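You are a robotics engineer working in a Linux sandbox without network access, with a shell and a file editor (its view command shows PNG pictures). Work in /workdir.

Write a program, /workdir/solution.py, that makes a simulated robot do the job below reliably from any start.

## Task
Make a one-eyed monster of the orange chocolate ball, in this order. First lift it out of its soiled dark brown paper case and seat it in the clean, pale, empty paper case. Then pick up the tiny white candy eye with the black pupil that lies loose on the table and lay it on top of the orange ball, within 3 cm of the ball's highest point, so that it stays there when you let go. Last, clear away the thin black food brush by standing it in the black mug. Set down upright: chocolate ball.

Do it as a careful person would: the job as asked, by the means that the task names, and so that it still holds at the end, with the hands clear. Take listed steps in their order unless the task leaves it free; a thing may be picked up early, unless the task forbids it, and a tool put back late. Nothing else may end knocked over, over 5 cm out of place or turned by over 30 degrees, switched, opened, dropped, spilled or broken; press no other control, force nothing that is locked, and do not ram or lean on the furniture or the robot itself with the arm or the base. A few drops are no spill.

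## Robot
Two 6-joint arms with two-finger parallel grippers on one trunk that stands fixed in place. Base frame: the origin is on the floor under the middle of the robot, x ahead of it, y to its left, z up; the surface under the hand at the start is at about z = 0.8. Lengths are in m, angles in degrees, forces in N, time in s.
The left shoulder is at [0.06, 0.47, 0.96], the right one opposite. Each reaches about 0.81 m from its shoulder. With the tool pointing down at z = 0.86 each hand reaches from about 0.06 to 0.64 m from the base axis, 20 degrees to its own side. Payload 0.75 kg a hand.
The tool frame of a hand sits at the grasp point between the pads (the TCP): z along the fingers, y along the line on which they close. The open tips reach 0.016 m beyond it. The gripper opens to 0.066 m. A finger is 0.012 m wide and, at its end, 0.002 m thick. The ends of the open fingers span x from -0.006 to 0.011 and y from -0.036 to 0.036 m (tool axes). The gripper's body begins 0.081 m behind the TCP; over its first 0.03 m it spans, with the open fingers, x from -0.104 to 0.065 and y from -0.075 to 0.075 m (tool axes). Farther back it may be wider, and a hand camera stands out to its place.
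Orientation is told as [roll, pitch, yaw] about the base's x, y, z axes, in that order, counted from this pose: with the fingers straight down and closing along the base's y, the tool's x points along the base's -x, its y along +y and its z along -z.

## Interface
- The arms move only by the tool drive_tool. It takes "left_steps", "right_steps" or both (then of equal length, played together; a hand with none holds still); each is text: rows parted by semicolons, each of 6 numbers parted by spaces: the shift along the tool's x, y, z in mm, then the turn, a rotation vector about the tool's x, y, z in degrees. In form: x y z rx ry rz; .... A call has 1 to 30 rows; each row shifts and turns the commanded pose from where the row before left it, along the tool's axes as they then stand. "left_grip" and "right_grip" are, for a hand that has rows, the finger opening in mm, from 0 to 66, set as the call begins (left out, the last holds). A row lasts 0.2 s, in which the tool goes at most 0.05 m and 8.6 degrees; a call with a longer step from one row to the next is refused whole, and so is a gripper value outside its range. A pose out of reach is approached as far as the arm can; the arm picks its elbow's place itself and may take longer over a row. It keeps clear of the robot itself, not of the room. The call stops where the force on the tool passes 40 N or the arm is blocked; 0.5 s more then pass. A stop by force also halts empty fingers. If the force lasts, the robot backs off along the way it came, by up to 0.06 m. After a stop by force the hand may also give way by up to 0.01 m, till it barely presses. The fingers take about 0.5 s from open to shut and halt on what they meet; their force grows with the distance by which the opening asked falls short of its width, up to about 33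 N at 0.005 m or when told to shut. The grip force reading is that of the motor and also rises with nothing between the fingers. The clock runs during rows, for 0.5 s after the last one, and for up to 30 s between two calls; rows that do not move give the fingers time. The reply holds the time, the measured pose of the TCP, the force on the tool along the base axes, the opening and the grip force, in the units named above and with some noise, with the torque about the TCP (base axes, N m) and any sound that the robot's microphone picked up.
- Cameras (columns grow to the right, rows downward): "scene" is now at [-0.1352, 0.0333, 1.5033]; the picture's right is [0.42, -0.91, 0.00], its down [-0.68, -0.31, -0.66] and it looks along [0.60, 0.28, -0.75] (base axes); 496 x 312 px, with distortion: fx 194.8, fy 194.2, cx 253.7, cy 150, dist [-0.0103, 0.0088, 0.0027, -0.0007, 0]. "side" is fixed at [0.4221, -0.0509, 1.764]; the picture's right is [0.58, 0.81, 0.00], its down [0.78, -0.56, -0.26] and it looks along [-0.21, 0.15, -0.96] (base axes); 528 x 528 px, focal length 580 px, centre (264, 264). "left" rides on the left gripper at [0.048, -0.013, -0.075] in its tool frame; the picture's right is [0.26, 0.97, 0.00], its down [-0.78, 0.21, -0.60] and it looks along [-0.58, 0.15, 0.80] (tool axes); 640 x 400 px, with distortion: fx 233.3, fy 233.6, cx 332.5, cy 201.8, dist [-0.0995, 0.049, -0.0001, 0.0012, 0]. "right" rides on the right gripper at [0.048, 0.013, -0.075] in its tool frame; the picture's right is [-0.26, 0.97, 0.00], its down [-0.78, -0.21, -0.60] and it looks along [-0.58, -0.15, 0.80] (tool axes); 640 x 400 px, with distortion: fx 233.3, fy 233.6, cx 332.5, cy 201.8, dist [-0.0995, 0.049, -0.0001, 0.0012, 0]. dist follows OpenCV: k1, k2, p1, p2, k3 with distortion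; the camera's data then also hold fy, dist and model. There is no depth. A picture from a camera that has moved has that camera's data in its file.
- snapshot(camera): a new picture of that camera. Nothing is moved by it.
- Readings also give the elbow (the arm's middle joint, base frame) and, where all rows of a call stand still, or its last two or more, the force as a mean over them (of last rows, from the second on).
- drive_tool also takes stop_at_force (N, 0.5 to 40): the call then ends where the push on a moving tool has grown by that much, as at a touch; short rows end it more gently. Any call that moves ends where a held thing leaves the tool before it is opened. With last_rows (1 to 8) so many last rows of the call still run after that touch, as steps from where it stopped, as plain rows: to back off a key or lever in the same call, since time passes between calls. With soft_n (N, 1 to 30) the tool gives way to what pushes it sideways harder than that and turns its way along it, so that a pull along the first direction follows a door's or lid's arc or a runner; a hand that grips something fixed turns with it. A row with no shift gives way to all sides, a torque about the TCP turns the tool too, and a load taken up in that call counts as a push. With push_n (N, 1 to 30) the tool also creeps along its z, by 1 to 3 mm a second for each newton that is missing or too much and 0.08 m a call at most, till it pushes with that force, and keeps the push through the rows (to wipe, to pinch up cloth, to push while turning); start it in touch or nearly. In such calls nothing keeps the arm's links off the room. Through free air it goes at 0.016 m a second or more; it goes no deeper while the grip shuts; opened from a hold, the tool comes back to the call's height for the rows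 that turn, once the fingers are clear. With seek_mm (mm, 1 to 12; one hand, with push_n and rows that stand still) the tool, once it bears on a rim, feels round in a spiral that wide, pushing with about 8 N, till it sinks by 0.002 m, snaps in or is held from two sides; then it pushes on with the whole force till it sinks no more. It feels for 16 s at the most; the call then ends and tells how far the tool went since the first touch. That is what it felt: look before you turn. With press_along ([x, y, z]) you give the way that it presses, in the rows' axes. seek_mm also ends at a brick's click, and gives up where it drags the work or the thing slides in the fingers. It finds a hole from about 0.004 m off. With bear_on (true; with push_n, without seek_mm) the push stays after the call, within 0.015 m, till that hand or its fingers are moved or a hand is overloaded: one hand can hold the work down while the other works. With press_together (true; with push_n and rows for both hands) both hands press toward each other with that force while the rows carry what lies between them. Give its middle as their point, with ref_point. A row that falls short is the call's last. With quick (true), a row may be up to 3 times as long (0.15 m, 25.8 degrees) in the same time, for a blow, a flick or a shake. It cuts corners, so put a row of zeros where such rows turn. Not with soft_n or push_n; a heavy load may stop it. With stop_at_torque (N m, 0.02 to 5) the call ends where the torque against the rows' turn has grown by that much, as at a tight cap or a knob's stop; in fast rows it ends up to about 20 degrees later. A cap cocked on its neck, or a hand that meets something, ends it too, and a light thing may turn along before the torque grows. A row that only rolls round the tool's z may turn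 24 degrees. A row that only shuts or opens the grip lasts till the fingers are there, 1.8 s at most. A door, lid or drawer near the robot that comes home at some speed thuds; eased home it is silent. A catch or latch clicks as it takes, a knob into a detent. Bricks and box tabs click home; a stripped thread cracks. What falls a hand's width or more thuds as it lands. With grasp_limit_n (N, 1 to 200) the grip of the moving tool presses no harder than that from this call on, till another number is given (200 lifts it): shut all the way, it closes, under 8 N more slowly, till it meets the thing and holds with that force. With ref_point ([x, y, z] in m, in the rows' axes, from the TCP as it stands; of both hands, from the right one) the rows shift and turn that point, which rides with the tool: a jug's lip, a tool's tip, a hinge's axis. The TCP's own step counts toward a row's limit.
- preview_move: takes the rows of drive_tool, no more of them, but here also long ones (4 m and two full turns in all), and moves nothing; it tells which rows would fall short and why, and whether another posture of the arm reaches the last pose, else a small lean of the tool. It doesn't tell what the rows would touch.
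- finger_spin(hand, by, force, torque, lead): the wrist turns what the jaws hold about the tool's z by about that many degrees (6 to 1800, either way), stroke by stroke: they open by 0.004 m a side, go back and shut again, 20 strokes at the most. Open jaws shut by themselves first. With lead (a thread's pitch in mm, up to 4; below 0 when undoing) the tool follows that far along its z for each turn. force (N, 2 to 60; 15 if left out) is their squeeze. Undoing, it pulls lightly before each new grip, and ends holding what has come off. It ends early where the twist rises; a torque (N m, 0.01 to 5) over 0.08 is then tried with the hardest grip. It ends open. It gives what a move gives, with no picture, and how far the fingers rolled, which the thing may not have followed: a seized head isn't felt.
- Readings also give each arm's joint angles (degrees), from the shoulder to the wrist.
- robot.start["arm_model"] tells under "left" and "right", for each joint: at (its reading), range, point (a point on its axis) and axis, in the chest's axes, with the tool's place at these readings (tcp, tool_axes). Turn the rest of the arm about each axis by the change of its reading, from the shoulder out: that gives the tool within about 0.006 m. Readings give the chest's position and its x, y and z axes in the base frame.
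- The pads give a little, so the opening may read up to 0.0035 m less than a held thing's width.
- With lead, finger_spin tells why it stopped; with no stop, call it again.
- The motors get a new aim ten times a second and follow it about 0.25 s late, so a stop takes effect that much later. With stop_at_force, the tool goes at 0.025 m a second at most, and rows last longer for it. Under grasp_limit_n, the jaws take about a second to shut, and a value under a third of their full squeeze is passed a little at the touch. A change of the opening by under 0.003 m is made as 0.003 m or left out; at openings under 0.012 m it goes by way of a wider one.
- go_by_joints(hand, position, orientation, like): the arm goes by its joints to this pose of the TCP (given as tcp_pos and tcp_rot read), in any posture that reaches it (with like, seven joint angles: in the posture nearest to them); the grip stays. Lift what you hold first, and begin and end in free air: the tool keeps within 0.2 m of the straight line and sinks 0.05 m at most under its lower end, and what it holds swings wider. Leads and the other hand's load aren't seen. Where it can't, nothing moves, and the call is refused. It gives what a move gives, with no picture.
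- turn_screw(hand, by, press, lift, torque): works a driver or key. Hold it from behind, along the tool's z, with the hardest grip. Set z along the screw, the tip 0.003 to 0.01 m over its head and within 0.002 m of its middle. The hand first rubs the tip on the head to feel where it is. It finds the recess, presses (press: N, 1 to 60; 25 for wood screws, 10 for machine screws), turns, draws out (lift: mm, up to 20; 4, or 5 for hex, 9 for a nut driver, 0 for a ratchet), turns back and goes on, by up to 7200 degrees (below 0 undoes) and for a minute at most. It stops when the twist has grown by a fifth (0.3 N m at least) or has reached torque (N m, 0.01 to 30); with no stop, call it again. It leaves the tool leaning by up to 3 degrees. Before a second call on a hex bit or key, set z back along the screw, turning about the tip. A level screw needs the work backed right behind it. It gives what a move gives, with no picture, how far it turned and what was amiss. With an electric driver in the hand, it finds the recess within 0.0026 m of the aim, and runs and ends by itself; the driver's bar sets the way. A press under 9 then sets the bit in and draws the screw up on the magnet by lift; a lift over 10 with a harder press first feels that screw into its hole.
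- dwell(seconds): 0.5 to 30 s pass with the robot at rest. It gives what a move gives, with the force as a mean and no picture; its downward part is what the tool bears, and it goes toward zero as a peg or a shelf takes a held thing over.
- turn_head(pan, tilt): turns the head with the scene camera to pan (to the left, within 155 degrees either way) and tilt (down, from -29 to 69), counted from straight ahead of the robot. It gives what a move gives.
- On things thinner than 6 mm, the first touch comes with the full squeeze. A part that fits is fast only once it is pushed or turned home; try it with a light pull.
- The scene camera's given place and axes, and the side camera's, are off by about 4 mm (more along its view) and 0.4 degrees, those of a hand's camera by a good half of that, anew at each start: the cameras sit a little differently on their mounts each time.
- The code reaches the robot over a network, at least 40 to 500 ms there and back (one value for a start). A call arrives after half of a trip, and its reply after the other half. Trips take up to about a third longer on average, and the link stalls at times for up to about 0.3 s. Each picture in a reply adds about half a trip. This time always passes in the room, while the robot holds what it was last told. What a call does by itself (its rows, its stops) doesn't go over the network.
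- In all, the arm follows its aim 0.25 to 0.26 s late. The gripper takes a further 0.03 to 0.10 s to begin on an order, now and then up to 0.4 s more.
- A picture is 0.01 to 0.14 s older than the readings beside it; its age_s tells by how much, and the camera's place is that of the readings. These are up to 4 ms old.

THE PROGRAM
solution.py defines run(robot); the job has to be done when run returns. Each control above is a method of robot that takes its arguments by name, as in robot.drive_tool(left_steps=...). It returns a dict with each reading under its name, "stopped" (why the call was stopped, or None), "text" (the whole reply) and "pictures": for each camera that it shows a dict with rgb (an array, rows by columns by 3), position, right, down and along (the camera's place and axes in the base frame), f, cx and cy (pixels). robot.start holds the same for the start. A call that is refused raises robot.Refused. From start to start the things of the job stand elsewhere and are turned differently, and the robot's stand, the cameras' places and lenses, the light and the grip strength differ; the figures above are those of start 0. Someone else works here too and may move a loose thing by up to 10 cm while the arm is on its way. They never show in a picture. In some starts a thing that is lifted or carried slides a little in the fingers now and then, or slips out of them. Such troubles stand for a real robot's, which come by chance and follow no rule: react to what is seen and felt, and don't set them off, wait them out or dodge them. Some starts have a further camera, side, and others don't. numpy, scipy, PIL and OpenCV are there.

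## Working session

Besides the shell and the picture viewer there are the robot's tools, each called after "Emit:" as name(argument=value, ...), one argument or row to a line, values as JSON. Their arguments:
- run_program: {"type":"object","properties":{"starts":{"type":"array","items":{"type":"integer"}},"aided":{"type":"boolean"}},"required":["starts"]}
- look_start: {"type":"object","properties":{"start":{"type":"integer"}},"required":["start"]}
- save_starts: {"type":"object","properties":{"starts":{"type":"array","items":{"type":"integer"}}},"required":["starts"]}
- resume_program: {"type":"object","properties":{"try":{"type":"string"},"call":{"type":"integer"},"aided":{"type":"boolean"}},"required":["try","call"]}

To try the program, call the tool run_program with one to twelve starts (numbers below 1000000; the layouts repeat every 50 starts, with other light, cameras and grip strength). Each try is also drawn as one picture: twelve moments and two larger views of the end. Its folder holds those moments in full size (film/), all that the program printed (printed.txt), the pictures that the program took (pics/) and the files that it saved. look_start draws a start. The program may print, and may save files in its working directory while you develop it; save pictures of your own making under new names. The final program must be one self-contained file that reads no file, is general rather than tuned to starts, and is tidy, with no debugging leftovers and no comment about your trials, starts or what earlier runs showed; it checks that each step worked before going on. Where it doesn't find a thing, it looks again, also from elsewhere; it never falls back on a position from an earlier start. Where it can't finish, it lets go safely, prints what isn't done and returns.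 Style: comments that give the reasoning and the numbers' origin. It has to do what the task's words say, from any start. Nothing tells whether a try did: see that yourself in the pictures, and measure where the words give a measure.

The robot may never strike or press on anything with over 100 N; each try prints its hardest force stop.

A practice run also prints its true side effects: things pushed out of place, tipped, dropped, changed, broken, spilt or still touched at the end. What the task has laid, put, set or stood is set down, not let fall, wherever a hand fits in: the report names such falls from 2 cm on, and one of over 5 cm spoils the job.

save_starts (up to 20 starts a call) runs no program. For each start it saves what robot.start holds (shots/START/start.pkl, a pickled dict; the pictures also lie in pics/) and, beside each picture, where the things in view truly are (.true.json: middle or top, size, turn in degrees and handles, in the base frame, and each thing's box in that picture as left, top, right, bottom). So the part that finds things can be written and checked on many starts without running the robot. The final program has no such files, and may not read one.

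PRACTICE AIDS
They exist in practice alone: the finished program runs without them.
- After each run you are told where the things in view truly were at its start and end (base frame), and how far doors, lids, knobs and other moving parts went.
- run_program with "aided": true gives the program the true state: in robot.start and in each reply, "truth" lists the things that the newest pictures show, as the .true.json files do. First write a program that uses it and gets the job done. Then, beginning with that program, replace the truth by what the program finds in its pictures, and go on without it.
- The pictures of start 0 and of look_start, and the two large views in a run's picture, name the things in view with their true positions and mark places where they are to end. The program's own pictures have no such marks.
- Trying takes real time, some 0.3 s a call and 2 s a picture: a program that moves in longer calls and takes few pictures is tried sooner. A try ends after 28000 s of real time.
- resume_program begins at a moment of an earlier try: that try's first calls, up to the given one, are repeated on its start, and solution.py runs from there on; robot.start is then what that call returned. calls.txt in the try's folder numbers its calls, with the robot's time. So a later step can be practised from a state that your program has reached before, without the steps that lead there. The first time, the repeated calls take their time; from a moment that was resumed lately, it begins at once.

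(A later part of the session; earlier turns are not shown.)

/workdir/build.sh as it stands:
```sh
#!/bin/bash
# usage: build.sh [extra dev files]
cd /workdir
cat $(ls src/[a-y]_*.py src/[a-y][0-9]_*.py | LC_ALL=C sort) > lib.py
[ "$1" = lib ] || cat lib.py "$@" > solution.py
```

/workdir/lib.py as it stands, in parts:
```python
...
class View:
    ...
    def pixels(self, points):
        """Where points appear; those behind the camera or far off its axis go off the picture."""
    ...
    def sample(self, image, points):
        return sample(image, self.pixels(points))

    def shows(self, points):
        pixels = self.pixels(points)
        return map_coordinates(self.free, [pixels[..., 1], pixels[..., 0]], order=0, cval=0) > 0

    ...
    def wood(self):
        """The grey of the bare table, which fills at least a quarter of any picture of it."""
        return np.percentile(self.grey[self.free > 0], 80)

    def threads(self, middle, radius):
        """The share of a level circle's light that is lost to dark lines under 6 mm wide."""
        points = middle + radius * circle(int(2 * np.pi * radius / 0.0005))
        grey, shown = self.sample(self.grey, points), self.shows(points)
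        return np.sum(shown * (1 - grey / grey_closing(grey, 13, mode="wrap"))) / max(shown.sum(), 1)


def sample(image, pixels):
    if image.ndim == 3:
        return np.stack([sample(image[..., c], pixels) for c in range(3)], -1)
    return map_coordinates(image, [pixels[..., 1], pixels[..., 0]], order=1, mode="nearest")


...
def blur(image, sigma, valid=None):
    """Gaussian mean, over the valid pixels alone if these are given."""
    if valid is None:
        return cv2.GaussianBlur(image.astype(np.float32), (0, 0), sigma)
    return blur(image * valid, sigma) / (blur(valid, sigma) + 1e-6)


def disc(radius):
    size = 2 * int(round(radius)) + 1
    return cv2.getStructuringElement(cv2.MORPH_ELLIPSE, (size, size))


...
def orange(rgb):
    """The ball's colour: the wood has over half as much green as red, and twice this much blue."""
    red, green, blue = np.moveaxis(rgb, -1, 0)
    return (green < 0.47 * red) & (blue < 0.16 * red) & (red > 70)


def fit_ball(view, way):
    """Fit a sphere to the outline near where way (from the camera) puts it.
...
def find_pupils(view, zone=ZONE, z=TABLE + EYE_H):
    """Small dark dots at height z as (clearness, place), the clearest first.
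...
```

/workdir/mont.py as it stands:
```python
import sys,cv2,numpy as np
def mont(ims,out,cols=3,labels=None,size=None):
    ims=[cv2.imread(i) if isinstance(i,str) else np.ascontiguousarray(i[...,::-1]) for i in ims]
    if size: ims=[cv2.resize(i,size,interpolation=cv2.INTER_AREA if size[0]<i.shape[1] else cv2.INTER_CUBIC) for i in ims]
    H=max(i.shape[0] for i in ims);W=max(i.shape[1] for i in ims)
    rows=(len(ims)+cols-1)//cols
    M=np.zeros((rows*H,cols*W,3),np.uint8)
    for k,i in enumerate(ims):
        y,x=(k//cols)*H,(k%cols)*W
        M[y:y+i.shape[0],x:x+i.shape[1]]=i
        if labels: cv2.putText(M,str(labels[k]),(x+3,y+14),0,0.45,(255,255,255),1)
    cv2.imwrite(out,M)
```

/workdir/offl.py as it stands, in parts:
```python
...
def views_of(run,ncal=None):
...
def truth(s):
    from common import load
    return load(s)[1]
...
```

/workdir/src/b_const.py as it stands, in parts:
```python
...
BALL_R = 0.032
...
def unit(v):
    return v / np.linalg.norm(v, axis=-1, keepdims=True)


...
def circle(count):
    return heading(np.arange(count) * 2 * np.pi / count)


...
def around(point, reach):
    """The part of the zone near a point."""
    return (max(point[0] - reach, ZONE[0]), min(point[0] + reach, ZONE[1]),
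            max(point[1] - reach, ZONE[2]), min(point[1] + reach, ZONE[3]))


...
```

```bash
cd /workdir; cat src/i_job.py src/z_dev.py; cat lg.py pv.py offl.py rp.py
```

```text
# ---------------------------------------------------------------- the job

AJAR = 24           # mm; the opening for the eye and the brush leaves 7 mm of play on either side
BRUSH_GRIP = 0.035  # from its upper end: the fingers then stay 20 mm above the mug's rim
BRUSH_LEAN = np.radians(22)     # in the mug, where it then has 17 mm of play all round


def ball_grasp(ball, tool):
    """The tips reach 6.5 mm past the ball's middle; any deeper, they would meet the case's wall."""
    return ball + tool @ [-0.001, 0, 0.0065]


def flat_grasp(base, tool):
    """The tips' lowest corners are level with a flat thing's base, just short of its middle."""
    return base - np.sign(-tool[2, 0]) * TIP_HALF * tool[:, 0] * [0.5, 0.5, 1]


class Job(Worker):
    """The three steps. Each has a check that goes by a fresh picture."""

    def plan_transfer(self, start, end, grasp, mm, name):
        """The arm, the lean and the two tool axes for taking a thing from start to end.

        The same lean at both ends keeps the thing upright; a small one leaves the hand more room.
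        """
        options = []
        for arm, lean in itertools.product(self.arms, np.radians(range(10, 60, 5))):
            pick, put = (self.room.best_yaw(arm, place, lean, grasp, mm, [name]) for place in (start, end))
            options.append((min(pick[0], put[0]) - 0.6 * lean, arm, lean, pick[1], put[1]))
        merit, arm, lean, pick, put = best(options)
        print("# plan", name, arm.side, np.degrees(lean), merit)  # DEV
        if merit < -5:
            raise Trouble("neither hand can take the %s to its place" % name)
        return arm, lean, pick, put

    def inspect(self, arm, name, tip, tool, mm):
        """Measure a thing from where the hand stands off before it goes to tip."""
        self.hover(arm, stand_off(tip, tool), tool)
        if abs(1000 * arm.opening - mm) > 2:
            arm.grip(mm)
        view = arm.look()
        place = self.measure(name, view)
        self.watch_mug(view)
        return place

    def deliver(self, name, go_to, find):
        """Take the held thing to another, and follow if that has been moved meanwhile.

        go_to brings the hand to the noted place and returns the tool axes for it; find gives
        the place that the hand's camera shows there, or None.
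        """
        room, hold = self.room, self.hold
        for _ in range(4):
            before = room.at[name]
            tool = go_to(before)
            self.check_hold()
            place = find(before)
            if place is not None and apart(place, before) < MOVED:
                return place, tool
            if place is None:
                place = self.sight(name, self.head_view())
            if place is None:       # the arm may hide it from the head
                self.hover(hold.arm, hold.tip + 0.045 * UP, hold.tool, pace=0.02)
                place = self.sight(name, self.head_view())
            if place is None:
                raise room.lose(name)
            room.note(name, place)
        raise room.lose(name)

    # ------------------------------------------------------------ the ball

    def move_ball(self):
        room = self.room
        seat = at_height(room.at["clean case"], BALL_Z)
        arm, lean, pick, put = self.plan_transfer(room.at["ball"], seat, ball_grasp, FULL_OPEN, "ball")
        self.inspect(arm, "clean case", ball_grasp(seat, put), put, FULL_OPEN)
        ball = self.inspect(arm, "ball", ball_grasp(room.at["ball"], pick), pick, FULL_OPEN)
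        # 20 mm higher the jaws have 4 mm of play, and the ball's size gives its distance to 1 mm.
        arm.slide(ball_grasp(ball, pick) + 0.02 * UP, pick, within=0.0015)
        tip = ball_grasp(self.measure("ball", arm.look()), pick)
        arm.slide(tip + 0.018 * UP, pick, within=0.001)
        arm.slide(tip, pick, step=0.004, free=False)
        print("# miss", 1000 * (tip - arm.pose()[0]) @ pick)  # DEV
        arm.look()  # DEV
        if np.linalg.norm(tip - arm.pose()[0]) > 0.005:
            raise Trouble("the fingers haven't got round the ball")
        self.pick_up(arm, "ball", BALL_SQUEEZE, (0.058, 0.0655), np.empty((0, 3)))
        room.seat = None
        arm.rise(0.044)

        def in_hand(view):
            """The ball's middle from the tips in tool axes; it may slide down between them."""
            tip, tool = arm.pose()
            balls = [ball for _, ball in find_balls(view) if np.linalg.norm(ball - tip) < 0.025]
            if not balls:
                raise Trouble("the ball isn't between the fingers")
            view.hide_ball(balls[0])
            held = (balls[0] - tip) @ tool
            print("# in hand", 1000 * held, arm.opening, arm.squeeze)  # DEV
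            arm.load = held + BALL_R * np.vstack([-UP, 0.7 * (circle(8) - UP), circle(8)]) @ tool
            return held

        def go_to(case):
            # The ball is carried low, 14 mm above the rims, so that a slip is a short fall.
            _, tool = room.best_yaw(arm, at_height(case, BALL_Z), lean, ball_grasp, FULL_OPEN)
            self.hover(arm, at_height(case, BALL_Z + 0.042) - tool @ in_hand(arm.look()), tool, pace=0.015)
            return tool

        def find(case):
            view = arm.look()
            in_hand(view)
            rhythm, place = find_pleats(view, case)
            print("# pleats", rhythm, 1000 * (place - case))  # DEV
            # Half a rim is good to 3 mm; within that, the earlier look at all of it counts.
            return None if rhythm < PLEATED else case if apart(place, case) < 0.003 else place

        case, put = self.deliver("clean case", go_to, find)
        room.note("clean case", case)
        seat = at_height(case, BALL_Z)
        arm.slide(seat + 0.025 * UP - put @ in_hand(arm.look()), put, within=0.0015)
        if not arm.lower(seat - put @ in_hand(arm.look()), put):
            raise Trouble("the ball meets nothing to rest on")
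        view = arm.look()
        view.hide_ball(seat)
        print("# pleats", find_pleats(view, case))  # DEV
        if find_pleats(view, case)[0] < PLEATED:
            raise room.lose("clean case")
        self.let_go(seat)

    def ball_is_seated(self):
        room = self.room
        if room.seat != "clean case" and "clean case" in room.on_spot(room.at["ball"]):
            view = self.view_of(room.at["ball"], 0.18)
            ball = self.measure("ball", view)
            view.hide_ball(ball)
            rhythm, case = find_pleats(view, ball)
            print("# seated", rhythm, 1000 * (case - ball), ball[2])  # DEV
            # The case leaves the ball 4 mm of play; on its wall the ball would lie higher.
            if rhythm < PLEATED or apart(case, ball) > 0.008:
                raise room.lose("clean case")
            room.seat = "clean case"
        return room.seat == "clean case"

    # ------------------------------------------------------------ the eye

    def place_eye(self):
        room = self.room
        eye = at_height(room.at["eye"], TABLE)
        arm, lean, pick, _ = self.plan_transfer(eye, room.at["ball"] + BALL_R * UP, flat_grasp, AJAR, "eye")
        eye = at_height(self.inspect(arm, "eye", flat_grasp(eye, pick), pick, AJAR), TABLE)
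        arm.slide(flat_grasp(eye, pick) + 0.012 * UP, pick, within=0.0015)
        eye = at_height(self.measure("eye", arm.look()), TABLE)
        for _ in range(3):
            tip = flat_grasp(eye, pick)
            arm.slide(tip + 0.008 * UP, pick, within=0.0015)
            if not arm.lower(tip, pick):
                raise Trouble("the fingers don't meet the table")
            # The touch tells the table's height as this arm reads it, and so the eye's distance.
            floor = eye[2] + arm.pose()[0][2] - tip[2]
            pupils = find_pupils(arm.look(), around(eye, 0.015), floor + EYE_H)
            if not pupils:
                raise room.lose("eye")
            eye = at_height(pupils[0][1], floor)
            miss = (flat_grasp(eye, pick) - arm.pose()[0]) @ pick
            print("# eye miss", 1000 * miss, 1000 * floor, pupils[0][0])  # DEV
            # The tips are 9.7 mm long; across, the jaws centre the eye by themselves.
            if abs(miss[0]) < 0.002 and abs(miss[1]) < 0.004:
                break
            arm.rise(0.008)
        held = (eye - arm.pose()[0]) @ arm.pose()[1] * [1, 0, 1]
        self.pick_up(arm, "eye", EYE_SQUEEZE, (0.0075, 0.012), held[None])
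        arm.rise(0.02)
        self.check_hold()

        def go_to(ball):
            top = ball + BALL_R * UP
            _, tool = room.best_yaw(arm, top, lean, flat_grasp, AJAR)
            self.hover(arm, top + 0.018 * UP - tool @ held, tool, pace=0.02)
            return tool

        ball, put = self.deliver("ball", go_to, lambda _: self.sight("ball", arm.look()))
        arm.slide(ball + (BALL_R + 0.01) * UP - put @ held, put, step=0.008, within=0.0012)
        room.note("ball", ball)
        ball = self.measure("ball", arm.look())
        # Fingers that touch the ball would rock it as they open, and it would throw the eye off
        # as it rocks back. So they stop 2 mm short, twice what the ball's height may be off.
        tip = ball + (BALL_R + 0.002) * UP - put @ held
        if arm.lower(tip, put, 0) or arm.pose()[0][2] < tip[2] - 0.001:
            arm.slide(at_height(tip, arm.pose()[0][2] + 0.002), put, within=0.001)
        self.check_hold()
        print("# release", 1000 * (arm.pose()[0] - tip))  # DEV
        arm.look()  # DEV
        self.let_go(ball + (BALL_R + EYE_H) * UP)

    def eye_is_on_ball(self):
        room = self.room
        if "eye" not in room.on_spot(room.at["ball"]):
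            return False
        for turns in ((0, -30, 30), (-45, 45)):
            view = self.view_of(room.at["ball"], 0.2, turns)
            top = self.measure("ball", view) + BALL_R * UP
            # The task allows 30 mm, but over 15 mm off the slope would be too steep to trust.
            pupils = find_pupils(view, around(top, 0.025), top[2] + EYE_H)
            print("# eye on ball", [(score, 1000 * (place - top)) for score, place in pupils])  # DEV
            if pupils:
                return True
        raise room.lose("eye")

    # ------------------------------------------------------------ the brush

    def plan_standing(self, arm, ends, mug):
        """(merit, tip, tool) at which a brush, given by its ends in the hand, stands in the mug."""
        way = unit(ends[1] - ends[0])
        pitch = np.arctan2(way[0], way[2])
        points, options = hand_points(AJAR / 1000), []
        for turn in range(-180, 180, 15):
            # Leaning from the hand, the brush tips out of the jaws and onto the rim by itself.
            tool = attitude(arm.bearing(mug) + np.radians(turn), pitch - np.sign(pitch) * BRUSH_LEAN)
            down = tool @ way
            foot = at_height(mug + down * (MUG_Z - MUG_FLOOR) / 2 / -down[2], MUG_FLOOR)
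            tip = foot - tool @ ends[1]
            poses = [(tip, tool), (tip + 0.115 * UP, tool), (stand_off(tip, tool), tool)]
            options.append((self.room.merit(arm, poses, points, ["brush"]) - abs(turn) / 500, tip, tool))
        return best(options)

    def stow_brush(self):
        room, options = self.room, []

        def grasp(ends, tool):
            return flat_grasp(at_height(ends[0] + BRUSH_GRIP * unit(ends[1] - ends[0]), TABLE), tool)

        # The hand may face along the brush or against it. The bristles belong on top (order 1).
        for arm, order, facing, lean in itertools.product(self.arms, (1, -1), (1, -1), range(0, 50, 10)):
            ends = room.at["brush"][::order]
            way = facing * (ends[1] - ends[0])
            pick = attitude(np.arctan2(way[1], way[0]), np.radians(facing * lean))
            tip = grasp(ends, pick)
            merit = room.merit(arm, approach(tip, pick), hand_points(AJAR / 1000), ["brush"])
            if merit > -5:
                merit = min(merit, self.plan_standing(arm, (ends - tip) @ pick, room.at["mug"])[0])
                options.append((merit + 0.3 * order + 0.05 * facing - abs(lean - 20) / 200, arm, order, pick, facing, lean))
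        if not options or best(options)[0] < -5:
            raise Trouble("neither hand can take the brush to the mug")
        merit, arm, order, pick, facing, lean = best(options)
        print("# plan brush", arm.side, merit, order, facing, lean)  # DEV

        ends = self.inspect(arm, "brush", grasp(room.at["brush"][::order], pick), pick, AJAR)[::order]
        arm.slide(grasp(ends, pick) + 0.012 * UP, pick, within=0.002)
        self.sight("brush", arm.look())  # DEV
        if not arm.lower(grasp(ends, pick), pick):
            raise Trouble("the fingers don't meet the table")
        ends = (ends - grasp(ends, pick)) @ pick
        arm.look()  # DEV
        self.pick_up(arm, "brush", BRUSH_SQUEEZE, (0.002, 0.008), np.linspace(*ends, 12))
        arm.rise(0.03)
        self.check_hold()

        def find(mug):
            return self.sight("mug", self.view_of(mug))

        mug, _ = self.deliver("mug", lambda mug: None, find)
        room.note("mug", mug)
        merit, tip, put = self.plan_standing(arm, ends, mug)
        print("# plan standing", merit)  # DEV
        if merit < -5:
            raise Trouble("this hand can't stand the brush in the mug")
        self.hover(arm, tip + 0.115 * UP, put)
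        self.check_hold()
        self.watch_mug(arm.look())
        arm.slide(tip + 0.015 * UP, put)
        self.check_hold()
        arm.lower(tip, put)
        self.watch_mug(arm.look())
        self.let_go(None)
        room.at["standing brush"] = mug + 0.04 * UP

    def brush_is_in_mug(self):
        room = self.room
        if "standing brush" not in room.at:
            return False
        self.view_of(room.at["mug"], 0.22)
        return True

    # ------------------------------------------------------------ all of it

    def achieve(self, step, check, needs):
        """Try a step until its check passes; needs names the things whose places it goes by."""
        for attempt in range(8):
            try:
                if self.troubled:
                    self.recover()
                    self.troubled = False
                for name in needs:
                    if name in self.room.lost and not self.search(name):
                        print("The %s is nowhere to be seen." % name)
                        return False
                if check():
                    return True
                step()
            except (Trouble, self.robot.Refused) as trouble:
                print("Trouble:", trouble)
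                self.troubled = True
        return False


BALL_SQUEEZE, EYE_SQUEEZE, BRUSH_SQUEEZE = 10, 8, 20
PLEATED = 0.3


def run(robot):
    job = Job(robot)
    job.survey()
    steps = [(job.move_ball, job.ball_is_seated, ("mug", "ball", "clean case")),
             (job.place_eye, job.eye_is_on_ball, ("mug", "ball", "eye")),
             (job.stow_brush, job.brush_is_in_mug, ("mug", "brush"))]
    for step in steps:
        if not job.achieve(*step):
            print("Not done:", step[0].__name__)
            break
    job.recover()
    robot.snapshot(camera="scene")  # DEV


RESUME = None
EXP = None
JOBS = []
_init = Worker.__init__
def _init2(self, robot):
    _init(self, robot); JOBS.append(self)
Worker.__init__ = _init2
class Done(BaseException): pass
_run = run
def run(robot):
    import pickle, traceback, sys
    log, old, start = [], [], robot.start
    if RESUME:
        start, old = pickle.load(open('/workdir/runs/%s/log.pkl' % RESUME[0], 'rb'))
        old = old[:RESUME[1]]
    class W:
        Refused = robot.Refused
        def __getattr__(s, name):
            def call(**kw):
                if len(log) < len(old):
                    assert old[len(log)][0] == name, (len(log), name, old[len(log)][0])
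                    log.append(old[len(log)]); return log[-1][2]
                if EXP and len(log) == len(old) and JOBS:
                    EXP(JOBS.pop()); raise Done
                try:
                    r = getattr(robot, name)(**kw)
                except robot.Refused as e:
                    log.append((name, kw, e.args)); raise
                log.append((name, kw, r)); return r
            return call
    W.start = start
    np.set_printoptions(precision=2, suppress=True, linewidth=200)
    class Out:
        fresh = True
        def write(s, t):
            if s.fresh and t.strip(): out.write('%3d ' % len(log))
            out.write(t); s.fresh = t.endswith('\n')
        def flush(s): pass
    out = open('out.txt', 'w'); so = sys.stdout; sys.stdout = Out()
    try:
        _run(W())
    except Done:
        pass
    finally:
        sys.stdout = so; out.close()
        pickle.dump((start, log), open('log.pkl', 'wb'))
        print(''.join(l for l in open('out.txt') if l[4:5] != '#')[-700:])
import pickle,sys,numpy as np
np.set_printoptions(precision=1,suppress=True,linewidth=200)
start,log=pickle.load(open(f'runs/{sys.argv[1]}/log.pkl','rb'))
a=int(sys.argv[2]) if len(sys.argv)>2 else 0; b=int(sys.argv[3]) if len(sys.argv)>3 else 9999
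last={}
names=['chocolate bomb','paper case','candy eye','food brush','mug','soiled paper case']
for n,(name,kw,r) in enumerate([('start',{},start)]+log):
    if not isinstance(r,dict): print(n,name,'REFUSED',r); continue
    ch=''
    for t in r.get('truth',[]):
        if t['name'] in names:
            c=np.r_[np.array(t['centre'])*1000,t['yaw'],t['tilt']]
            if t['name'] in last and np.abs(c-last[t['name']]).max()>0.5: ch+=' %s%s'%(t['name'][:9],c.astype(int))
            last[t['name']]=c
    if not a<=n<=b: continue
    if name=='snapshot':
        if ch: print(n,'  snap',ch)
        continue
    h='left' if 'left_steps' in kw or kw.get('hand')=='left' else 'right'
    if 't' in r: print(n,'%.1f'%r['t'],h[0],kw.get(h+'_steps','').count(';')+1,np.array(r[h+'_tcp_pos'])*1000,'F',np.array(r[h+'_contact_force']),'o %.1f'%(r[h+'_opening']*1000),r[h+'_finger_force'],kw.get(h+'_grip',''),(r['stopped'] or '')[:60],ch,r.get('sound',''))
# pv.py RUN cols width n1 n2 ... | a-b : montage of the logged pictures by call number
import sys,pickle,numpy as np
from mont import mont
start,log=pickle.load(open(f'runs/{sys.argv[1]}/log.pkl','rb'))
ns=[]
for a in sys.argv[4:]:
    ns+=list(range(int(a.split('-')[0]),int(a.split('-')[-1])+1))
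ns=[n for n in ns if n<=len(log) and log[n-1][0]=='snapshot']
w=int(sys.argv[3])
mont([list(log[n-1][2]['pictures'].values())[0]['rgb'] for n in ns],'pics/a.png',int(sys.argv[2]),labels=[str(n) for n in ns],size=(w,w*5//8))
import pickle,os,numpy as np,cv2,glob,importlib
os.system('/workdir/build.sh lib')
import lib
from lib import *
from mont import mont
np.set_printoptions(precision=2,suppress=True,linewidth=200)
def views_of(run,ncal=None):
    start,log=pickle.load(open(f'/workdir/runs/{run}/log.pkl','rb'))
    ncal=ncal or (6 if run[:3]=="006" else 7)
    class R:
        def snapshot(s,camera): return s.cur
    R=R();R.start=start
    arms={h:Arm(R,h) for h in ['left','right']}
    V=[]
    for n,(name,kw,r) in enumerate(log):
        if not isinstance(r,dict): continue
        if name=='snapshot':
            R.cur=r; c=kw['camera']
            if c in arms: v=arms[c].look()
            else: v=View(r['pictures'][c]); v.arm=None
            v.cam=c; v.n=n+1; v.truth={t['name']:t for t in r.get('truth',[])}; V.append(v)
        elif 't' in r:
            for a in arms.values(): a.take(r)
    f=f'/workdir/runs/{run}/cal.pkl'
    if os.path.exists(f):
        for h,c in pickle.load(open(f,'rb')).items(): a=arms[h]; a.offsets,a.tip,a.lens_place,a.lens_axes=c
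    else:
        cal=[]
        for h,a in arms.items():
            own=[v for v in V if v.cam==h][:ncal]; calibrate_mount(a,own); cal+=own
        calibrate_joints(list(arms.values()),cal)
        pickle.dump({h:(a.offsets,a.tip,a.lens_place,a.lens_axes) for h,a in arms.items()},open(f,'wb'))
    for v in V:
        if v.arm: v.arm.mount(v,v.q); v.arm.mask_fingers(v)
    return V,arms,start
def truth(s):
    from common import load
    return load(s)[1]
def show(v):
    im=v.rgb.copy(); im[v.free==0]=im[v.free==0]*0.6+[0,0,70]; return im.astype(np.uint8)
# replay a run's own solution.py on its log, with hooks
import pickle,sys,io,contextlib,numpy as np
def replay(run,hook):
    src=open(f'/workdir/runs/{run}/solution.py').read()
    G={}; exec(compile(src,'sol','exec'),G)
    start,log=pickle.load(open(f'/workdir/runs/{run}/log.pkl','rb'))
    class Refused(Exception): pass
    class W:
        n=0
        def __getattr__(s,name):
            def call(**kw):
                if s.n>=len(log): raise StopIteration
                e=log[s.n]; s.n+=1; assert e[0]==name,(s.n,name,e[0])
                if not isinstance(e[2],dict): raise Refused(*e[2])
                return e[2]
            return call
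    W.start=start; W.Refused=Refused; w=W()
    hook(G,w)
    with contextlib.redirect_stdout(io.StringIO()):
        try: G['_run'](w)
        except (StopIteration,AssertionError) as e: print('replay ended',e,file=sys.stderr)
    return G
if __name__=='__main__':
  for run in sys.argv[1:]:
    rec=[]
    def hook(G,w):
        f=G['Arm'].follow
        def follow(self,path,free=True):
            q0=self.q.copy(); b=self.band.copy()
            f(self,path,free)
            P=np.array([q0]+list(path)); run_len=np.zeros(6)
            for j in range(6):
                d=np.diff(P[:,j]); k=len(d)-1; s=np.sign(d[np.nonzero(np.abs(d)>1e-5)[0][-1]]) if (np.abs(d)>1e-5).any() else 0
                t=0
                while k>=0 and d[k]*s>=-1e-5: t+=d[k]; k-=1
                run_len[j]=t
            tip,tool=self.pose(); _,_,pts,ax=self.chain.walk(self.q)
            rec.append(dict(n=w.n,side=self.side,q=self.q.copy(),q0=q0,goal=path[-1],lag=self.aim-self.q,run=run_len,free=free,band=b,tip=tip,pts=pts,ax=ax,rows=len(path)))
        G['Arm'].follow=follow
    replay(run,hook); pickle.dump(rec,open(f'runs/{run}/follow.pkl','wb')); print(run,len(rec))
```

```bash
cd /workdir; ls runs; cat runs/012_start1/out.txt | cut -c1-200 | head -60; python pv.py 012_start1 2 640 50-54 82-84
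```

```text
003_start0
004_start0
005_start1
005_start26
005_start3
005_start8
006_start1
006_start26
006_start3
006_start8
007_start3
008_start3
008_start8
009_start8
010_start1
010_start8
011_start8
012_start1
012_start3
012_start8
 32 # cal 0.0007105095876051875
 32 # found ball 5 5 [486.32 -89.9  833.  ]
 32 # found clean case 6 6 [462.37  68.24 829.  ]
 32 # found mug 4 4 [456.61 201.39 895.  ]
 32 # found eye 6 6 [450.44  -8.97 804.  ]
 32 # found brush 3 3 [370.72  87.66 803.   282.63 -37.43 803.  ]
 34 # head [-5.67 -7.25  0.   -6.11 -7.46  0.   -6.79 -7.46  0.  ]
 34 # plan ball right 35.0 0.6220022379735396
 36 # sight clean case [array([1.99, 3.11, 0.  ])]
 36 # sight mug []
 37 # sight mug [array([0.54, 0.64, 0.  ])]
 39 # sight ball [array([-0.31,  0.75,  0.82])]
 39 # sight mug []
 40 # sight mug [array([0.65, 0.1 , 0.  ])]
 42 # sight ball [array([-0.87,  0.12,  0.86])]
 47 # miss [ 0.74 -0.04  0.65]
 51 # grip ball 0.0625 8.1
 53 Trouble: the ball isn't between the fingers
 56 # touch [-0.   -0.06  0.86]
 57 # touch [-0.16  0.11 -1.22]
 58 # touch [-0.56 -0.38 -3.15]
 59 # touch [-0.4  -0.32 -4.1 ]
 60 # touch [-0.1  -0.18 -4.19]
 66 # plan ball right 35.0 0.5983836270958994
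 68 # sight clean case [array([-0.11,  0.31,  0.  ])]
 68 # sight mug []
 69 # sight mug [array([0.77, 0.41, 0.  ])]
 71 # sight ball [array([ 1.59, -1.42, -0.75])]
 71 # sight mug []
 72 # sight mug [array([0.56, 0.14, 0.  ])]
 74 # sight ball [array([-2.52, -1.21,  0.08])]
 78 # miss [0.99 1.14 1.23]
 82 # grip ball 0.0627 7.8
 84 Trouble: the ball isn't between the fingers
 87 # touch [-1.01 -1.66  0.72]
 88 # touch [-1.02 -1.81 -0.57]
 89 # touch [-1.2  -1.91 -4.31]
 90 # touch [-0.51 -1.24 -4.26]
 91 # touch [-0.32 -1.11 -4.24]
 98 # plan ball right 35.0 0.5971568213149338
102 # sight clean case []
102 Trouble: the clean case isn't where it was
107 # search clean case [464.25  71.67 800.  ] []
109 # search clean case [440.  20. 800.] []
111 # search clean case [520.  20. 800.] []
113 # search clean case [440. 180. 800.] []
115 # search clean case [360.  20. 800.] []
117 # search clean case [520. 180. 800.] [(np.float64(0.30833333333333335), array([465.08, 181.62, 829.  ]))]
117 # plan ball right 10.0 -9.10471975511966
117 Trouble: neither hand can take the ball to its place
120 # plan ball right 10.0 -9.10471975511966
120 Trouble: neither hand can take the ball to its place
122 # plan ball right 10.0 -9.10471975511966
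122 Trouble: neither hand can take the ball to its place
124 # plan ball right 10.0 -9.10471975511966
124 Trouble: neither hand can take the ball to its place
126 # plan ball right 10.0 -9.10471975511966
126 Trouble: neither hand can take the ball to its place
126 Not done: move_ball
```

View /workdir/pics/a.png

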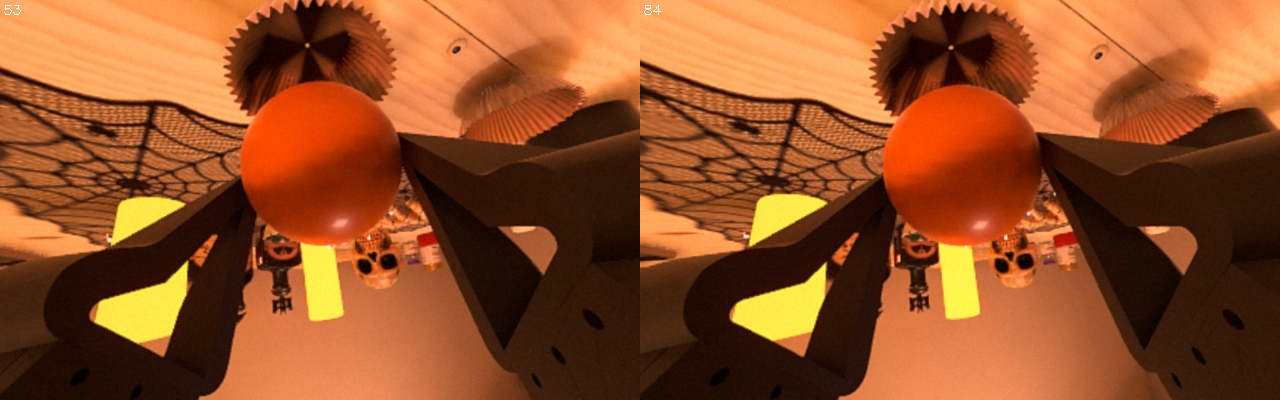

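```bash
cd /workdir; cat > t21.py <<'E'
from offl import *
V,arms,start=views_of('012_start1')
ims=[]
for v in V:
    if v.n in (47,53,84):
        mask = (orange(blur(v.rgb, 0.7)) * v.free).astype(np.uint8)
        mask = cv2.morphologyEx(mask, cv2.MORPH_CLOSE, disc(2))
        _, labels, stats, _ = cv2.connectedComponentsWithStats(mask)
        for blob in 1 + np.argsort(-stats[1:, cv2.CC_STAT_AREA])[:4]:
            rays = v.rays(np.argwhere(labels == blob)[:, ::-1])
            axis = unit(rays.mean(0))
            size = np.sqrt(2 * np.mean(np.arccos(np.clip(rays @ axis, -1, 1)) ** 2))
            way, share = fit_ball(v, axis * BALL_R / np.sin(size))
            print(v.n,stats[blob],share,np.linalg.norm(way),v.place+way, v.truth.get('chocolate bomb',{}).get('centre'))
        im=v.rgb.copy(); im[mask>0]=[0,255,0]; ims.append(im.astype(np.uint8))
mont(ims,'pics/a.png',3,size=(500,312))
E
python t21.py
```

```text
53 [  192     0   210   278 27159] 0.125 0.07293826368744122 [ 0.46 -0.1   0.88] [0.48, -0.092, 0.875]
53 [468  59  52  38 535] 0.0 0.6175569425885638 [0.52 0.37 0.58] [0.48, -0.092, 0.875]
53 [548  89  31  14 240] 0.0 0.12542323908851047 [ 0.45 -0.02  0.88] [0.48, -0.092, 0.875]
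53 [ 62  90  39  12 114] 0.0 0.05903996000826604 [ 0.47 -0.15  0.92] [0.48, -0.092, 0.875]
84 [  231     4   169   273 26362] 0.13333333333333333 0.07737922693187428 [ 0.47 -0.1   0.88] [0.48, -0.094, 0.875]
84 [492  66  31  22 182] 0.0 1.066558324003803 [0.58 0.74 0.35] [0.48, -0.094, 0.875]
84 [ 29  73  56  21 165] 0.0 0.049718086389273025 [ 0.46 -0.16  0.93] [0.48, -0.094, 0.875]
84 [200 111  41  15  85] 0.0 0.53007868232269 [ 0.82 -0.11  0.59] [0.48, -0.094, 0.875]
```

View /workdir/pics/a.png

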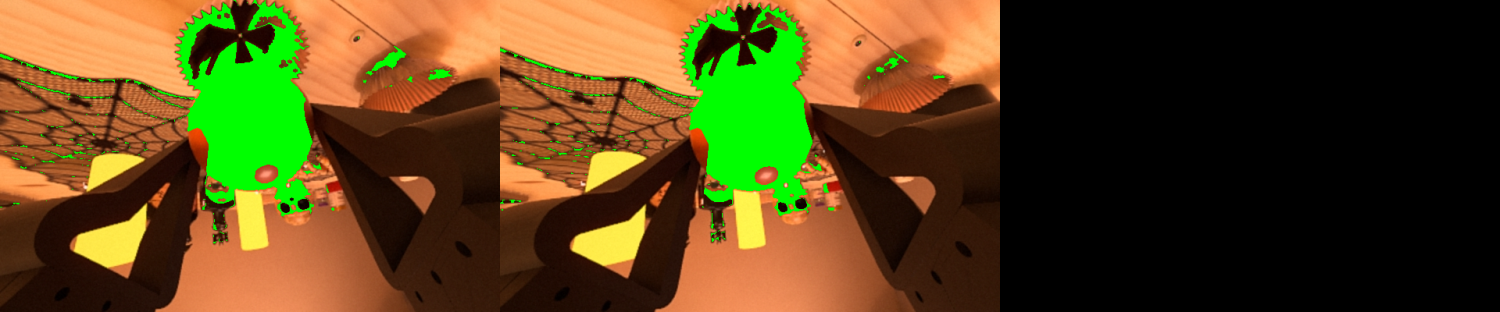

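```bash
cd /workdir; cat runs/012_start3/out.txt | cut -c1-170 | sed -n 8,140p | grep -v touch; python pv.py 012_start3 3 530 110-116 133 151 253
```

```text
 34 # plan ball right 25.0 0.7073938456715376
 36 # sight clean case [array([1.16, 3.57, 0.  ])]
 36 # sight mug []
 37 # sight mug [array([6.23, 0.29, 0.  ])]
 39 # sight ball [array([-0.47,  0.49,  0.9 ])]
 39 # sight mug []
 40 # sight mug [array([6.36, 0.09, 0.  ])]
 44 # sight ball [array([-0.54,  0.08,  0.89])]
 46 # miss [1.42 0.66 0.72]
 50 # grip ball 0.0625 9.8
 52 # in hand [ 2.37  0.16 -5.79] 0.0625 9.8
 53 Trouble: the right arm was stopped: stopped in row 22 (right hand): the held thing left the tool; the commanded pose is now the measured one
 62 # search ball [404.91  70.06 800.  ] [(np.float64(0.6083333333333333), array([ 476.31, -124.96,  833.  ]))]
 62 # plan ball right 25.0 0.6182006122008505
 65 # sight clean case [array([-5.97, 24.92,  0.  ])]
 65 Trouble: the clean case has moved
 68 # plan ball right 29.999999999999996 0.5658407346410208
 70 # sight clean case [array([-0.1 , -0.31,  0.  ])]
 70 # sight mug []
 71 # sight mug []
 73 # sight ball [array([ 0.99,  1.25, -0.98])]
 73 # sight mug []
 74 # sight mug [array([6.32, 0.01, 0.  ])]
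 77 # sight ball [array([-1.38,  0.67,  2.09])]
 82 # miss [ 0.93 -1.03  0.66]
 86 # grip ball 0.0625 10.0
 88 # in hand [ 0.58 -0.06 -6.05] 0.0625 10.2
 90 # in hand [ 3.93  0.15 -0.13] 0.0625 9.9
 90 # pleats 0.5160969755152625 [3.3 0.5 0. ]
 91 # in hand [ 3.93  0.17 -0.11] 0.0625 9.9
 96 # in hand [ 3.97  0.11 -0.19] 0.0625 10.0
 99 # pleats (np.float64(0.41265457633133307), array([0.39, 0.1 , 0.83]))
105 # sight ball [array([ 0.85, -1.61,  1.9 ])]
105 # seated 0.7489339830148843 [-1.6  0.5 -5.9] 0.8349022405643614
105 # plan eye left 14.999999999999998 0.8341480019337572
109 # sight eye [array([ 1.73, -3.95, -0.  ])]
109 # sight mug []
110 # sight mug []
115 # sight eye []
115 Trouble: the eye isn't where it was
121 # search eye [ 253.96 -105.18  800.  ] [(np.float64(0.5361589157581329), array([ 251.9 , -101.12,  804.  ]))]
121 # plan eye left 14.999999999999998 0.8353964984210157
124 # sight eye [array([ 1.56, -3.73,  0.  ])]
124 # sight mug []
125 # sight mug []
127 # sight eye [array([ 1.09, -1.77, -0.  ])]
133 Trouble: the eye isn't where it was
139 # search eye [ 254.55 -106.62  800.  ] [(np.float64(0.4618658673763275), array([ 251.99, -101.11,  804.  ]))]
139 # plan eye left 14.999999999999998 0.8352922816338118
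142 # sight eye [array([ 1.35, -4.16,  0.  ])]
142 # sight mug []
143 # sight mug []
146 # sight eye [array([ 1.02, -1.27,  0.  ])]
151 Trouble: the eye isn't where it was
157 # search eye [ 254.37 -106.54  800.  ] [(np.float64(0.5435583466291427), array([ 252.05, -100.8 ,  804.  ]))]
157 # plan eye left 14.999999999999998 0.8369457684602062
160 # sight eye [array([ 1.53, -4.36,  0.  ])]
160 # sight mug []
161 # sight mug []
163 # sight eye [array([ 0.88, -1.53, -0.  ])]
168 Trouble: the eye isn't where it was
174 # search eye [ 254.46 -106.7   800.  ] [(np.float64(0.4619012713432312), array([ 252.06, -100.72,  804.  ]))]
174 # plan eye left 14.999999999999998 0.8374135460514209
177 # sight eye [array([ 1.39, -4.3 ,  0.  ])]
177 # sight mug []
178 # sight mug []
180 # sight eye [array([ 1.1 , -1.76, -0.  ])]
184 Trouble: the eye isn't where it was
190 # search eye [ 254.55 -106.78  800.  ] [(np.float64(0.4497507554292679), array([ 251.99, -101.16,  804.  ]))]
190 # plan eye left 14.999999999999998 0.8349981605231
193 # sight eye [array([ 1.65, -4.14, -0.  ])]
193 # sight mug []
194 # sight mug []
196 # sight eye [array([ 0.73, -1.63,  0.  ])]
202 # eye miss [ 6.58  0.27 -1.76] 804.6868989168613 0.2410259461402893
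211 # eye miss [-1.43  0.07  0.38] 804.5975745688382 0.15451635122299195
214 # grip eye 0.009 10.0
217 # sight ball [array([ 0.18, -0.17, -0.99])]
220 # sight ball [array([ 0.32, -0.27,  0.22])]
223 # release [-2.2   1.2   0.42]
229 # sight ball [array([-0.68,  0.16,  1.3 ])]
229 # eye on ball []
231 # sight ball [array([ 0.16, -0.53, -1.03])]
231 # eye on ball [(np.float64(0.2402408492565155), array([-2.13,  2.51,  4.  ]))]
231 # plan brush left 1.2 1 1 20
233 # sight brush [array([-0.41, -3.76,  0.  ,  0.45, -3.67,  0.  ])]
233 # sight mug []
234 # sight mug []
237 # sight brush [array([ 0.57, -3.68,  0.  ,  0.51, -3.69,  0.  ])]
244 # grip brush 0.0043 21.0
247 # sight mug []
248 # sight mug [array([ 6.5 , -0.01,  0.  ])]
250 # sight mug []
251 # sight mug []
253 # sight mug []
253 Trouble: the mug isn't where it was
268 # search mug [401.8 247.9 895. ] []
270 # search mug [440. 180. 895.] []
272 # search mug [360. 180. 895.] []
274 # search mug [440. 340. 895.] [(np.float64(0.425), array([394. , 247.3, 895. ]))]
274 # plan brush left 1.2 1 1 20
276 # sight brush [array([ 0.88, -2.14,  0.  ,  0.24, -2.21,  0.  ]), array([ 0.9 , -2.34,  0.  ,  0.27, -2.41,  0.  ])]
276 # sight mug []
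277 # sight mug []
279 # sight brush [array([ 0.42, -2.19,  0.  ,  0.54, -2.18,  0.  ])]
286 # grip brush 0.0045 21.2
```

View /workdir/pics/a.png

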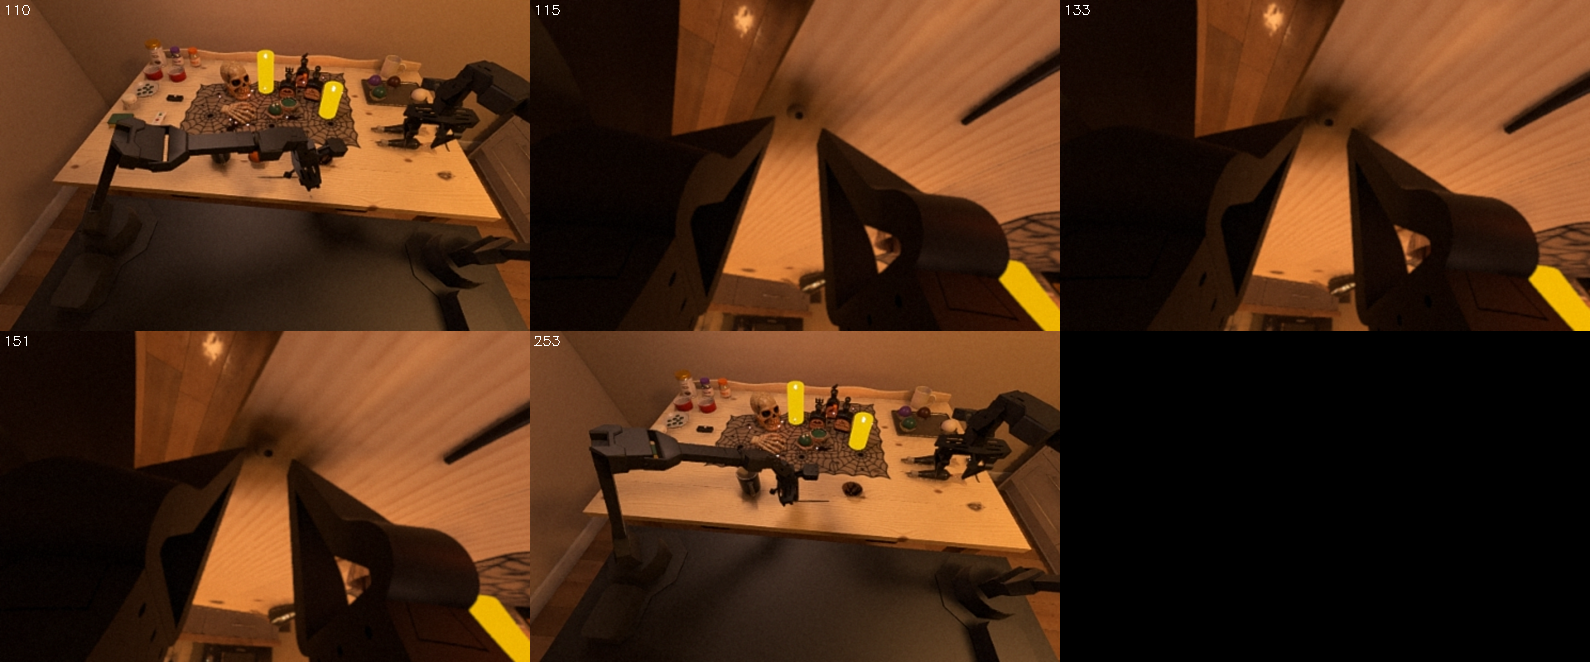

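```bash
cd /workdir; python lg.py 012_start3 45 62; python lg.py 012_start3 84 104; cat runs/012_start3/printed.txt | tail -5; ls runs/012_start3 runs/012_start3/film | head -40
```

```text
45 90.6 r 4 [429.9 -90.3 858.3] F [-0.3  0.5  6.2] o 66.0 0.1    
46 92.9 r 8 [430.5 -89.8 841.6] F [3.1 1.9 6.4] o 66.0 0.1    soiled pa[430 -90 815 -90   0] 
48 94.1 r 2 [430.6 -89.7 841.4] F [ 4.   6.2 -0.6] o 66.0 0.0    chocolate[430 -90 833 -89   0] soiled pa[430 -90 814 -89   0] 
49 95.7 r 4 [431.  -89.8 841.5] F [ 3.9  5.6 -0.3] o 62.5 10.1 0   chocolate[431 -91 833 -89   0] 
50 96.7 r 2 [430.9 -89.8 841.6] F [ 3.7  4.3 -0.4] o 62.5 9.8    
51 99.5 r 11 [429.3 -92.9 883.3] F [ -0.9  -0.8 -10.9] o 62.5 9.8    chocolate[429 -94 875 -90   0] 
53 105.6 r 25 [403.   60.6 881.2] F [3.4 6.4 1.1] o 34.3 0.1  stopped in row 22 (right hand): the held thing left the tool  chocolate[458 -72 832 128 132] paper cas[394  96 814  29   0] soiled pa[ 423 -132  814 -103    0] 
54 106.8 r 3 [403.   60.5 881. ] F [3.2 6.3 1.9] o 6.5 0.0    chocolate[ 473 -128  832  -82   41] soiled pa[ 406 -146  814 -119    0] 
55 107.9 r 2 [403.3  60.5 881.9] F [ 8.3 13.1 -5.4] o 0.0 7.8    
56 109.7 r 4 [404.   61.3 884.6] F [13.8 22.5 -1.4] o 66.0 0.1 66   
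57 112.5 r 11 [404.1  61.9 946.3] F [-1.6 -0.1 -9.7] o 66.0 0.0    
58 117.4 r 21 [ 300.4 -359.8 1070.3] F [12.2  7.3  5.3] o 66.0 0.0    
59 118.2 r 1 [ 300.5 -358.7 1065.8] F [-1.4 -1.5  1.8] o 66.0 0.0    
60 119.1 l 1 [ 304.6  452.1 1065.6] F [-4.3  1.9  0.4] o 66.0 0.0    
61 123.4 l 18 [400.9  80.7 969.8] F [-13.1  16.1  -3.8] o 66.0 0.2    
84 163.3 r 2 [ 476.4 -126.   845.1] F [-0.9 -2.6 -2.8] o 66.0 0.0    
85 164.9 r 4 [ 475.9 -126.7  845.3] F [-4.1 -7.2  0. ] o 62.5 9.4 0   soiled pa[ 406 -146  814 -120    0] 
86 165.9 r 2 [ 476.1 -126.5  845.6] F [-4.4 -6.2 -0.2] o 62.5 10.0    
87 168.8 r 11 [ 475.  -126.6  886.7] F [ -0.9  -1.2 -10.1] o 62.5 10.2    chocolate[ 472 -127  874  -82   41] soiled pa[ 405 -146  814 -120    0] 
88   snap  chocolate[ 473 -127  874  -82   41]
89 172.9 r 16 [390.7  90.6 878.7] F [-11.7 -21.2   0. ] o 62.5 9.9    chocolate[392  93 866  -2  42] 
92 174.9 r 4 [393.7  92.8 869.2] F [-14.7 -23.9   1.1] o 62.5 9.8    chocolate[395  95 856  -2  42] 
93 176.3 r 4 [394.3  93.7 868.8] F [-16.8 -26.6  -1. ] o 62.5 10.1    chocolate[395  96 856  -1  42] 
94 177.8 r 4 [394.   92.2 865.8] F [ 6.5 10.2 -6.8] o 62.5 9.6    chocolate[395  94 853  -1  41] 
95 179.2 r 4 [395.8  94.3 869.4] F [ 4.7  7.5 -6.6] o 62.5 10.0    chocolate[397  97 856  -2  42] 
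97 181.9 r 9 [395.   93.2 845.9] F [1.7 3.5 7.4] o 62.5 9.7    chocolate[396  95 833  -2  42] paper cas[395  96 814  29   0] 
98 183.1 r 3 [395.3  93.6 845.9] F [1.4 2.2 7.6] o 62.5 9.7    chocolate[397  96 833  -2  42] paper cas[395  97 814  29   0] 
100 184.4 r 2 [395.2  93.6 845.8] F [10.5 18.2  3. ] o 62.5 9.7    
101 186.7 r 4 [395.6  94.2 846. ] F [-2.7 -4.8  0.3] o 66.0 0.1 66   
102 189.5 r 11 [395.9  94.  891.5] F [-0.9 -1.4 -8.7] o 66.0 0.1    
103 194.8 r 23 [ 301.6 -359.1 1064.5] F [12.6  6.7  4.2] o 66.0 0.0    
104 199.0 l 18 [407.6  94.4 941.4] F [-13.4  15.3  -1.7] o 66.0 0.0    
484 Trouble: the mug isn't where it was
526 Trouble: the mug isn't where it was
566 Trouble: the mug isn't where it was
566 Not done: stow_brush

runs/012_start3:
calls.txt
film
film.png
log.pkl
out.txt
pics
printed.txt
solution.py

runs/012_start3/film:
00_0s.png
01_80s.png
02_203s.png
03_343s.png
04_493s.png
05_578s.png
06_643s.png
07_753s.png
08_780s.png
09_825s.png
10_906s.png
11_931s.png
```

```bash
cd /workdir; cat > t22.py <<'E'
from offl import *
V,arms,start=views_of('012_start3')
for v in V:
    if v.n in (109,115,127,133,146,151,163,168,180,184,196,202,211,229,231):
        e=np.array(v.truth['candy eye']['centre']) if 'candy eye' in v.truth else None
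        w=v.wood()
        v.wood=lambda:1
        for z in (0.804,0.8087):
            p=find_pupils(v,around(e,0.03),z if v.n<220 else 0.87)
            print(v.n,z,'wood %.0f'%w,[(round(s,2),1000*(q-e),int(v.sample(v.grey,q+0.0042*circle(12)).mean()),round(v.threads(q,0.008),3)) for s,q in p])
E
python t22.py
```

```text
109 0.804 wood 329 [(np.float64(0.41), array([ 4.94, -0.03,  2.  ]), 285, np.float64(0.008))]
109 0.8087 wood 329 [(np.float64(0.39), array([3.96, 2.2 , 6.7 ]), 285, np.float64(0.008))]
115 0.804 wood 297 []
115 0.8087 wood 297 []
127 0.804 wood 336 [(np.float64(0.21), array([ 5.59, -1.56,  2.  ]), 159, np.float64(0.018))]
127 0.8087 wood 336 [(np.float64(0.17), array([3.98, 1.71, 6.7 ]), 160, np.float64(0.016))]
133 0.804 wood 303 [(np.float64(0.16), array([ 5.69, -2.03,  2.  ]), 116, np.float64(0.013))]
133 0.8087 wood 303 []
146 0.804 wood 323 [(np.float64(0.27), array([ 5.4 , -1.48,  2.  ]), 147, np.float64(0.022))]
146 0.8087 wood 323 [(np.float64(0.23), array([3.8 , 1.79, 6.7 ]), 149, np.float64(0.021))]
151 0.804 wood 297 [(np.float64(0.16), array([ 5.45, -1.98,  2.  ]), 117, np.float64(0.021))]
151 0.8087 wood 297 []
163 0.804 wood 315 [(np.float64(0.28), array([ 5.49, -1.64,  2.  ]), 148, np.float64(0.012))]
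163 0.8087 wood 315 [(np.float64(0.22), array([3.85, 1.66, 6.7 ]), 148, np.float64(0.013))]
168 0.804 wood 313 []
168 0.8087 wood 313 []
180 0.804 wood 307 [(np.float64(0.27), array([ 5.58, -1.74,  2.  ]), 142, np.float64(0.021))]
180 0.8087 wood 307 [(np.float64(0.22), array([4.01, 1.5 , 6.7 ]), 142, np.float64(0.022))]
184 0.804 wood 333 []
184 0.8087 wood 333 []
196 0.804 wood 330 [(np.float64(0.27), array([ 5.4 , -1.89,  2.  ]), 154, np.float64(0.02))]
196 0.8087 wood 330 [(np.float64(0.22), array([3.83, 1.37, 6.7 ]), 154, np.float64(0.022))]
202 0.804 wood 316 [(np.float64(0.32), array([ 5.42, -1.92,  2.  ]), 127, np.float64(0.015))]
202 0.8087 wood 316 [(np.float64(0.25), array([3.74, 1.47, 6.7 ]), 126, np.float64(0.025))]
211 0.804 wood 298 [(np.float64(0.22), array([ 5.67, -2.31,  2.  ]), 134, np.float64(0.012))]
211 0.8087 wood 298 [(np.float64(0.15), array([3.87, 1.5 , 6.7 ]), 135, np.float64(0.017))]
229 0.804 wood 330 []
229 0.8087 wood 330 []
231 0.804 wood 316 [(np.float64(0.24), array([0.93, 4.01, 3.  ]), 305, np.float64(0.014))]
231 0.8087 wood 316 [(np.float64(0.24), array([0.93, 4.01, 3.  ]), 305, np.float64(0.014))]
```

```bash
cd /workdir; cat > t23.py <<'E'
from offl import *
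ims=[];lab=[]
for run,ns in (('012_start3',(109,115,127,133,168,202,211,229,231)),('012_start8',None),('010_start1',None)):
  V,arms,start=views_of(run)
  k=0
  for v in V:
    if v.arm is None or 'candy eye' not in v.truth: continue
    e=np.array(v.truth['candy eye']['centre'])
    if (ns and v.n in ns) or (not ns and np.linalg.norm(e-v.place)<0.21 and v.shows(e[None])[0] and k<5):
        k+=1
        u=v.pixels(e).astype(int); r=32
        im=np.pad(v.rgb,((r,r),(r,r),(0,0)))[u[1]:u[1]+2*r,u[0]:u[0]+2*r]
        im=np.clip(im*230/np.percentile(im,99),0,255)
        ims.append(cv2.resize(im.astype(np.uint8),(256,256),interpolation=cv2.INTER_CUBIC)); lab.append(run[-1]+':'+str(v.n))
mont(ims,'pics/a.png',6,labels=lab,size=(256,256))
E
python t23.py
```

```text
(no output)
```

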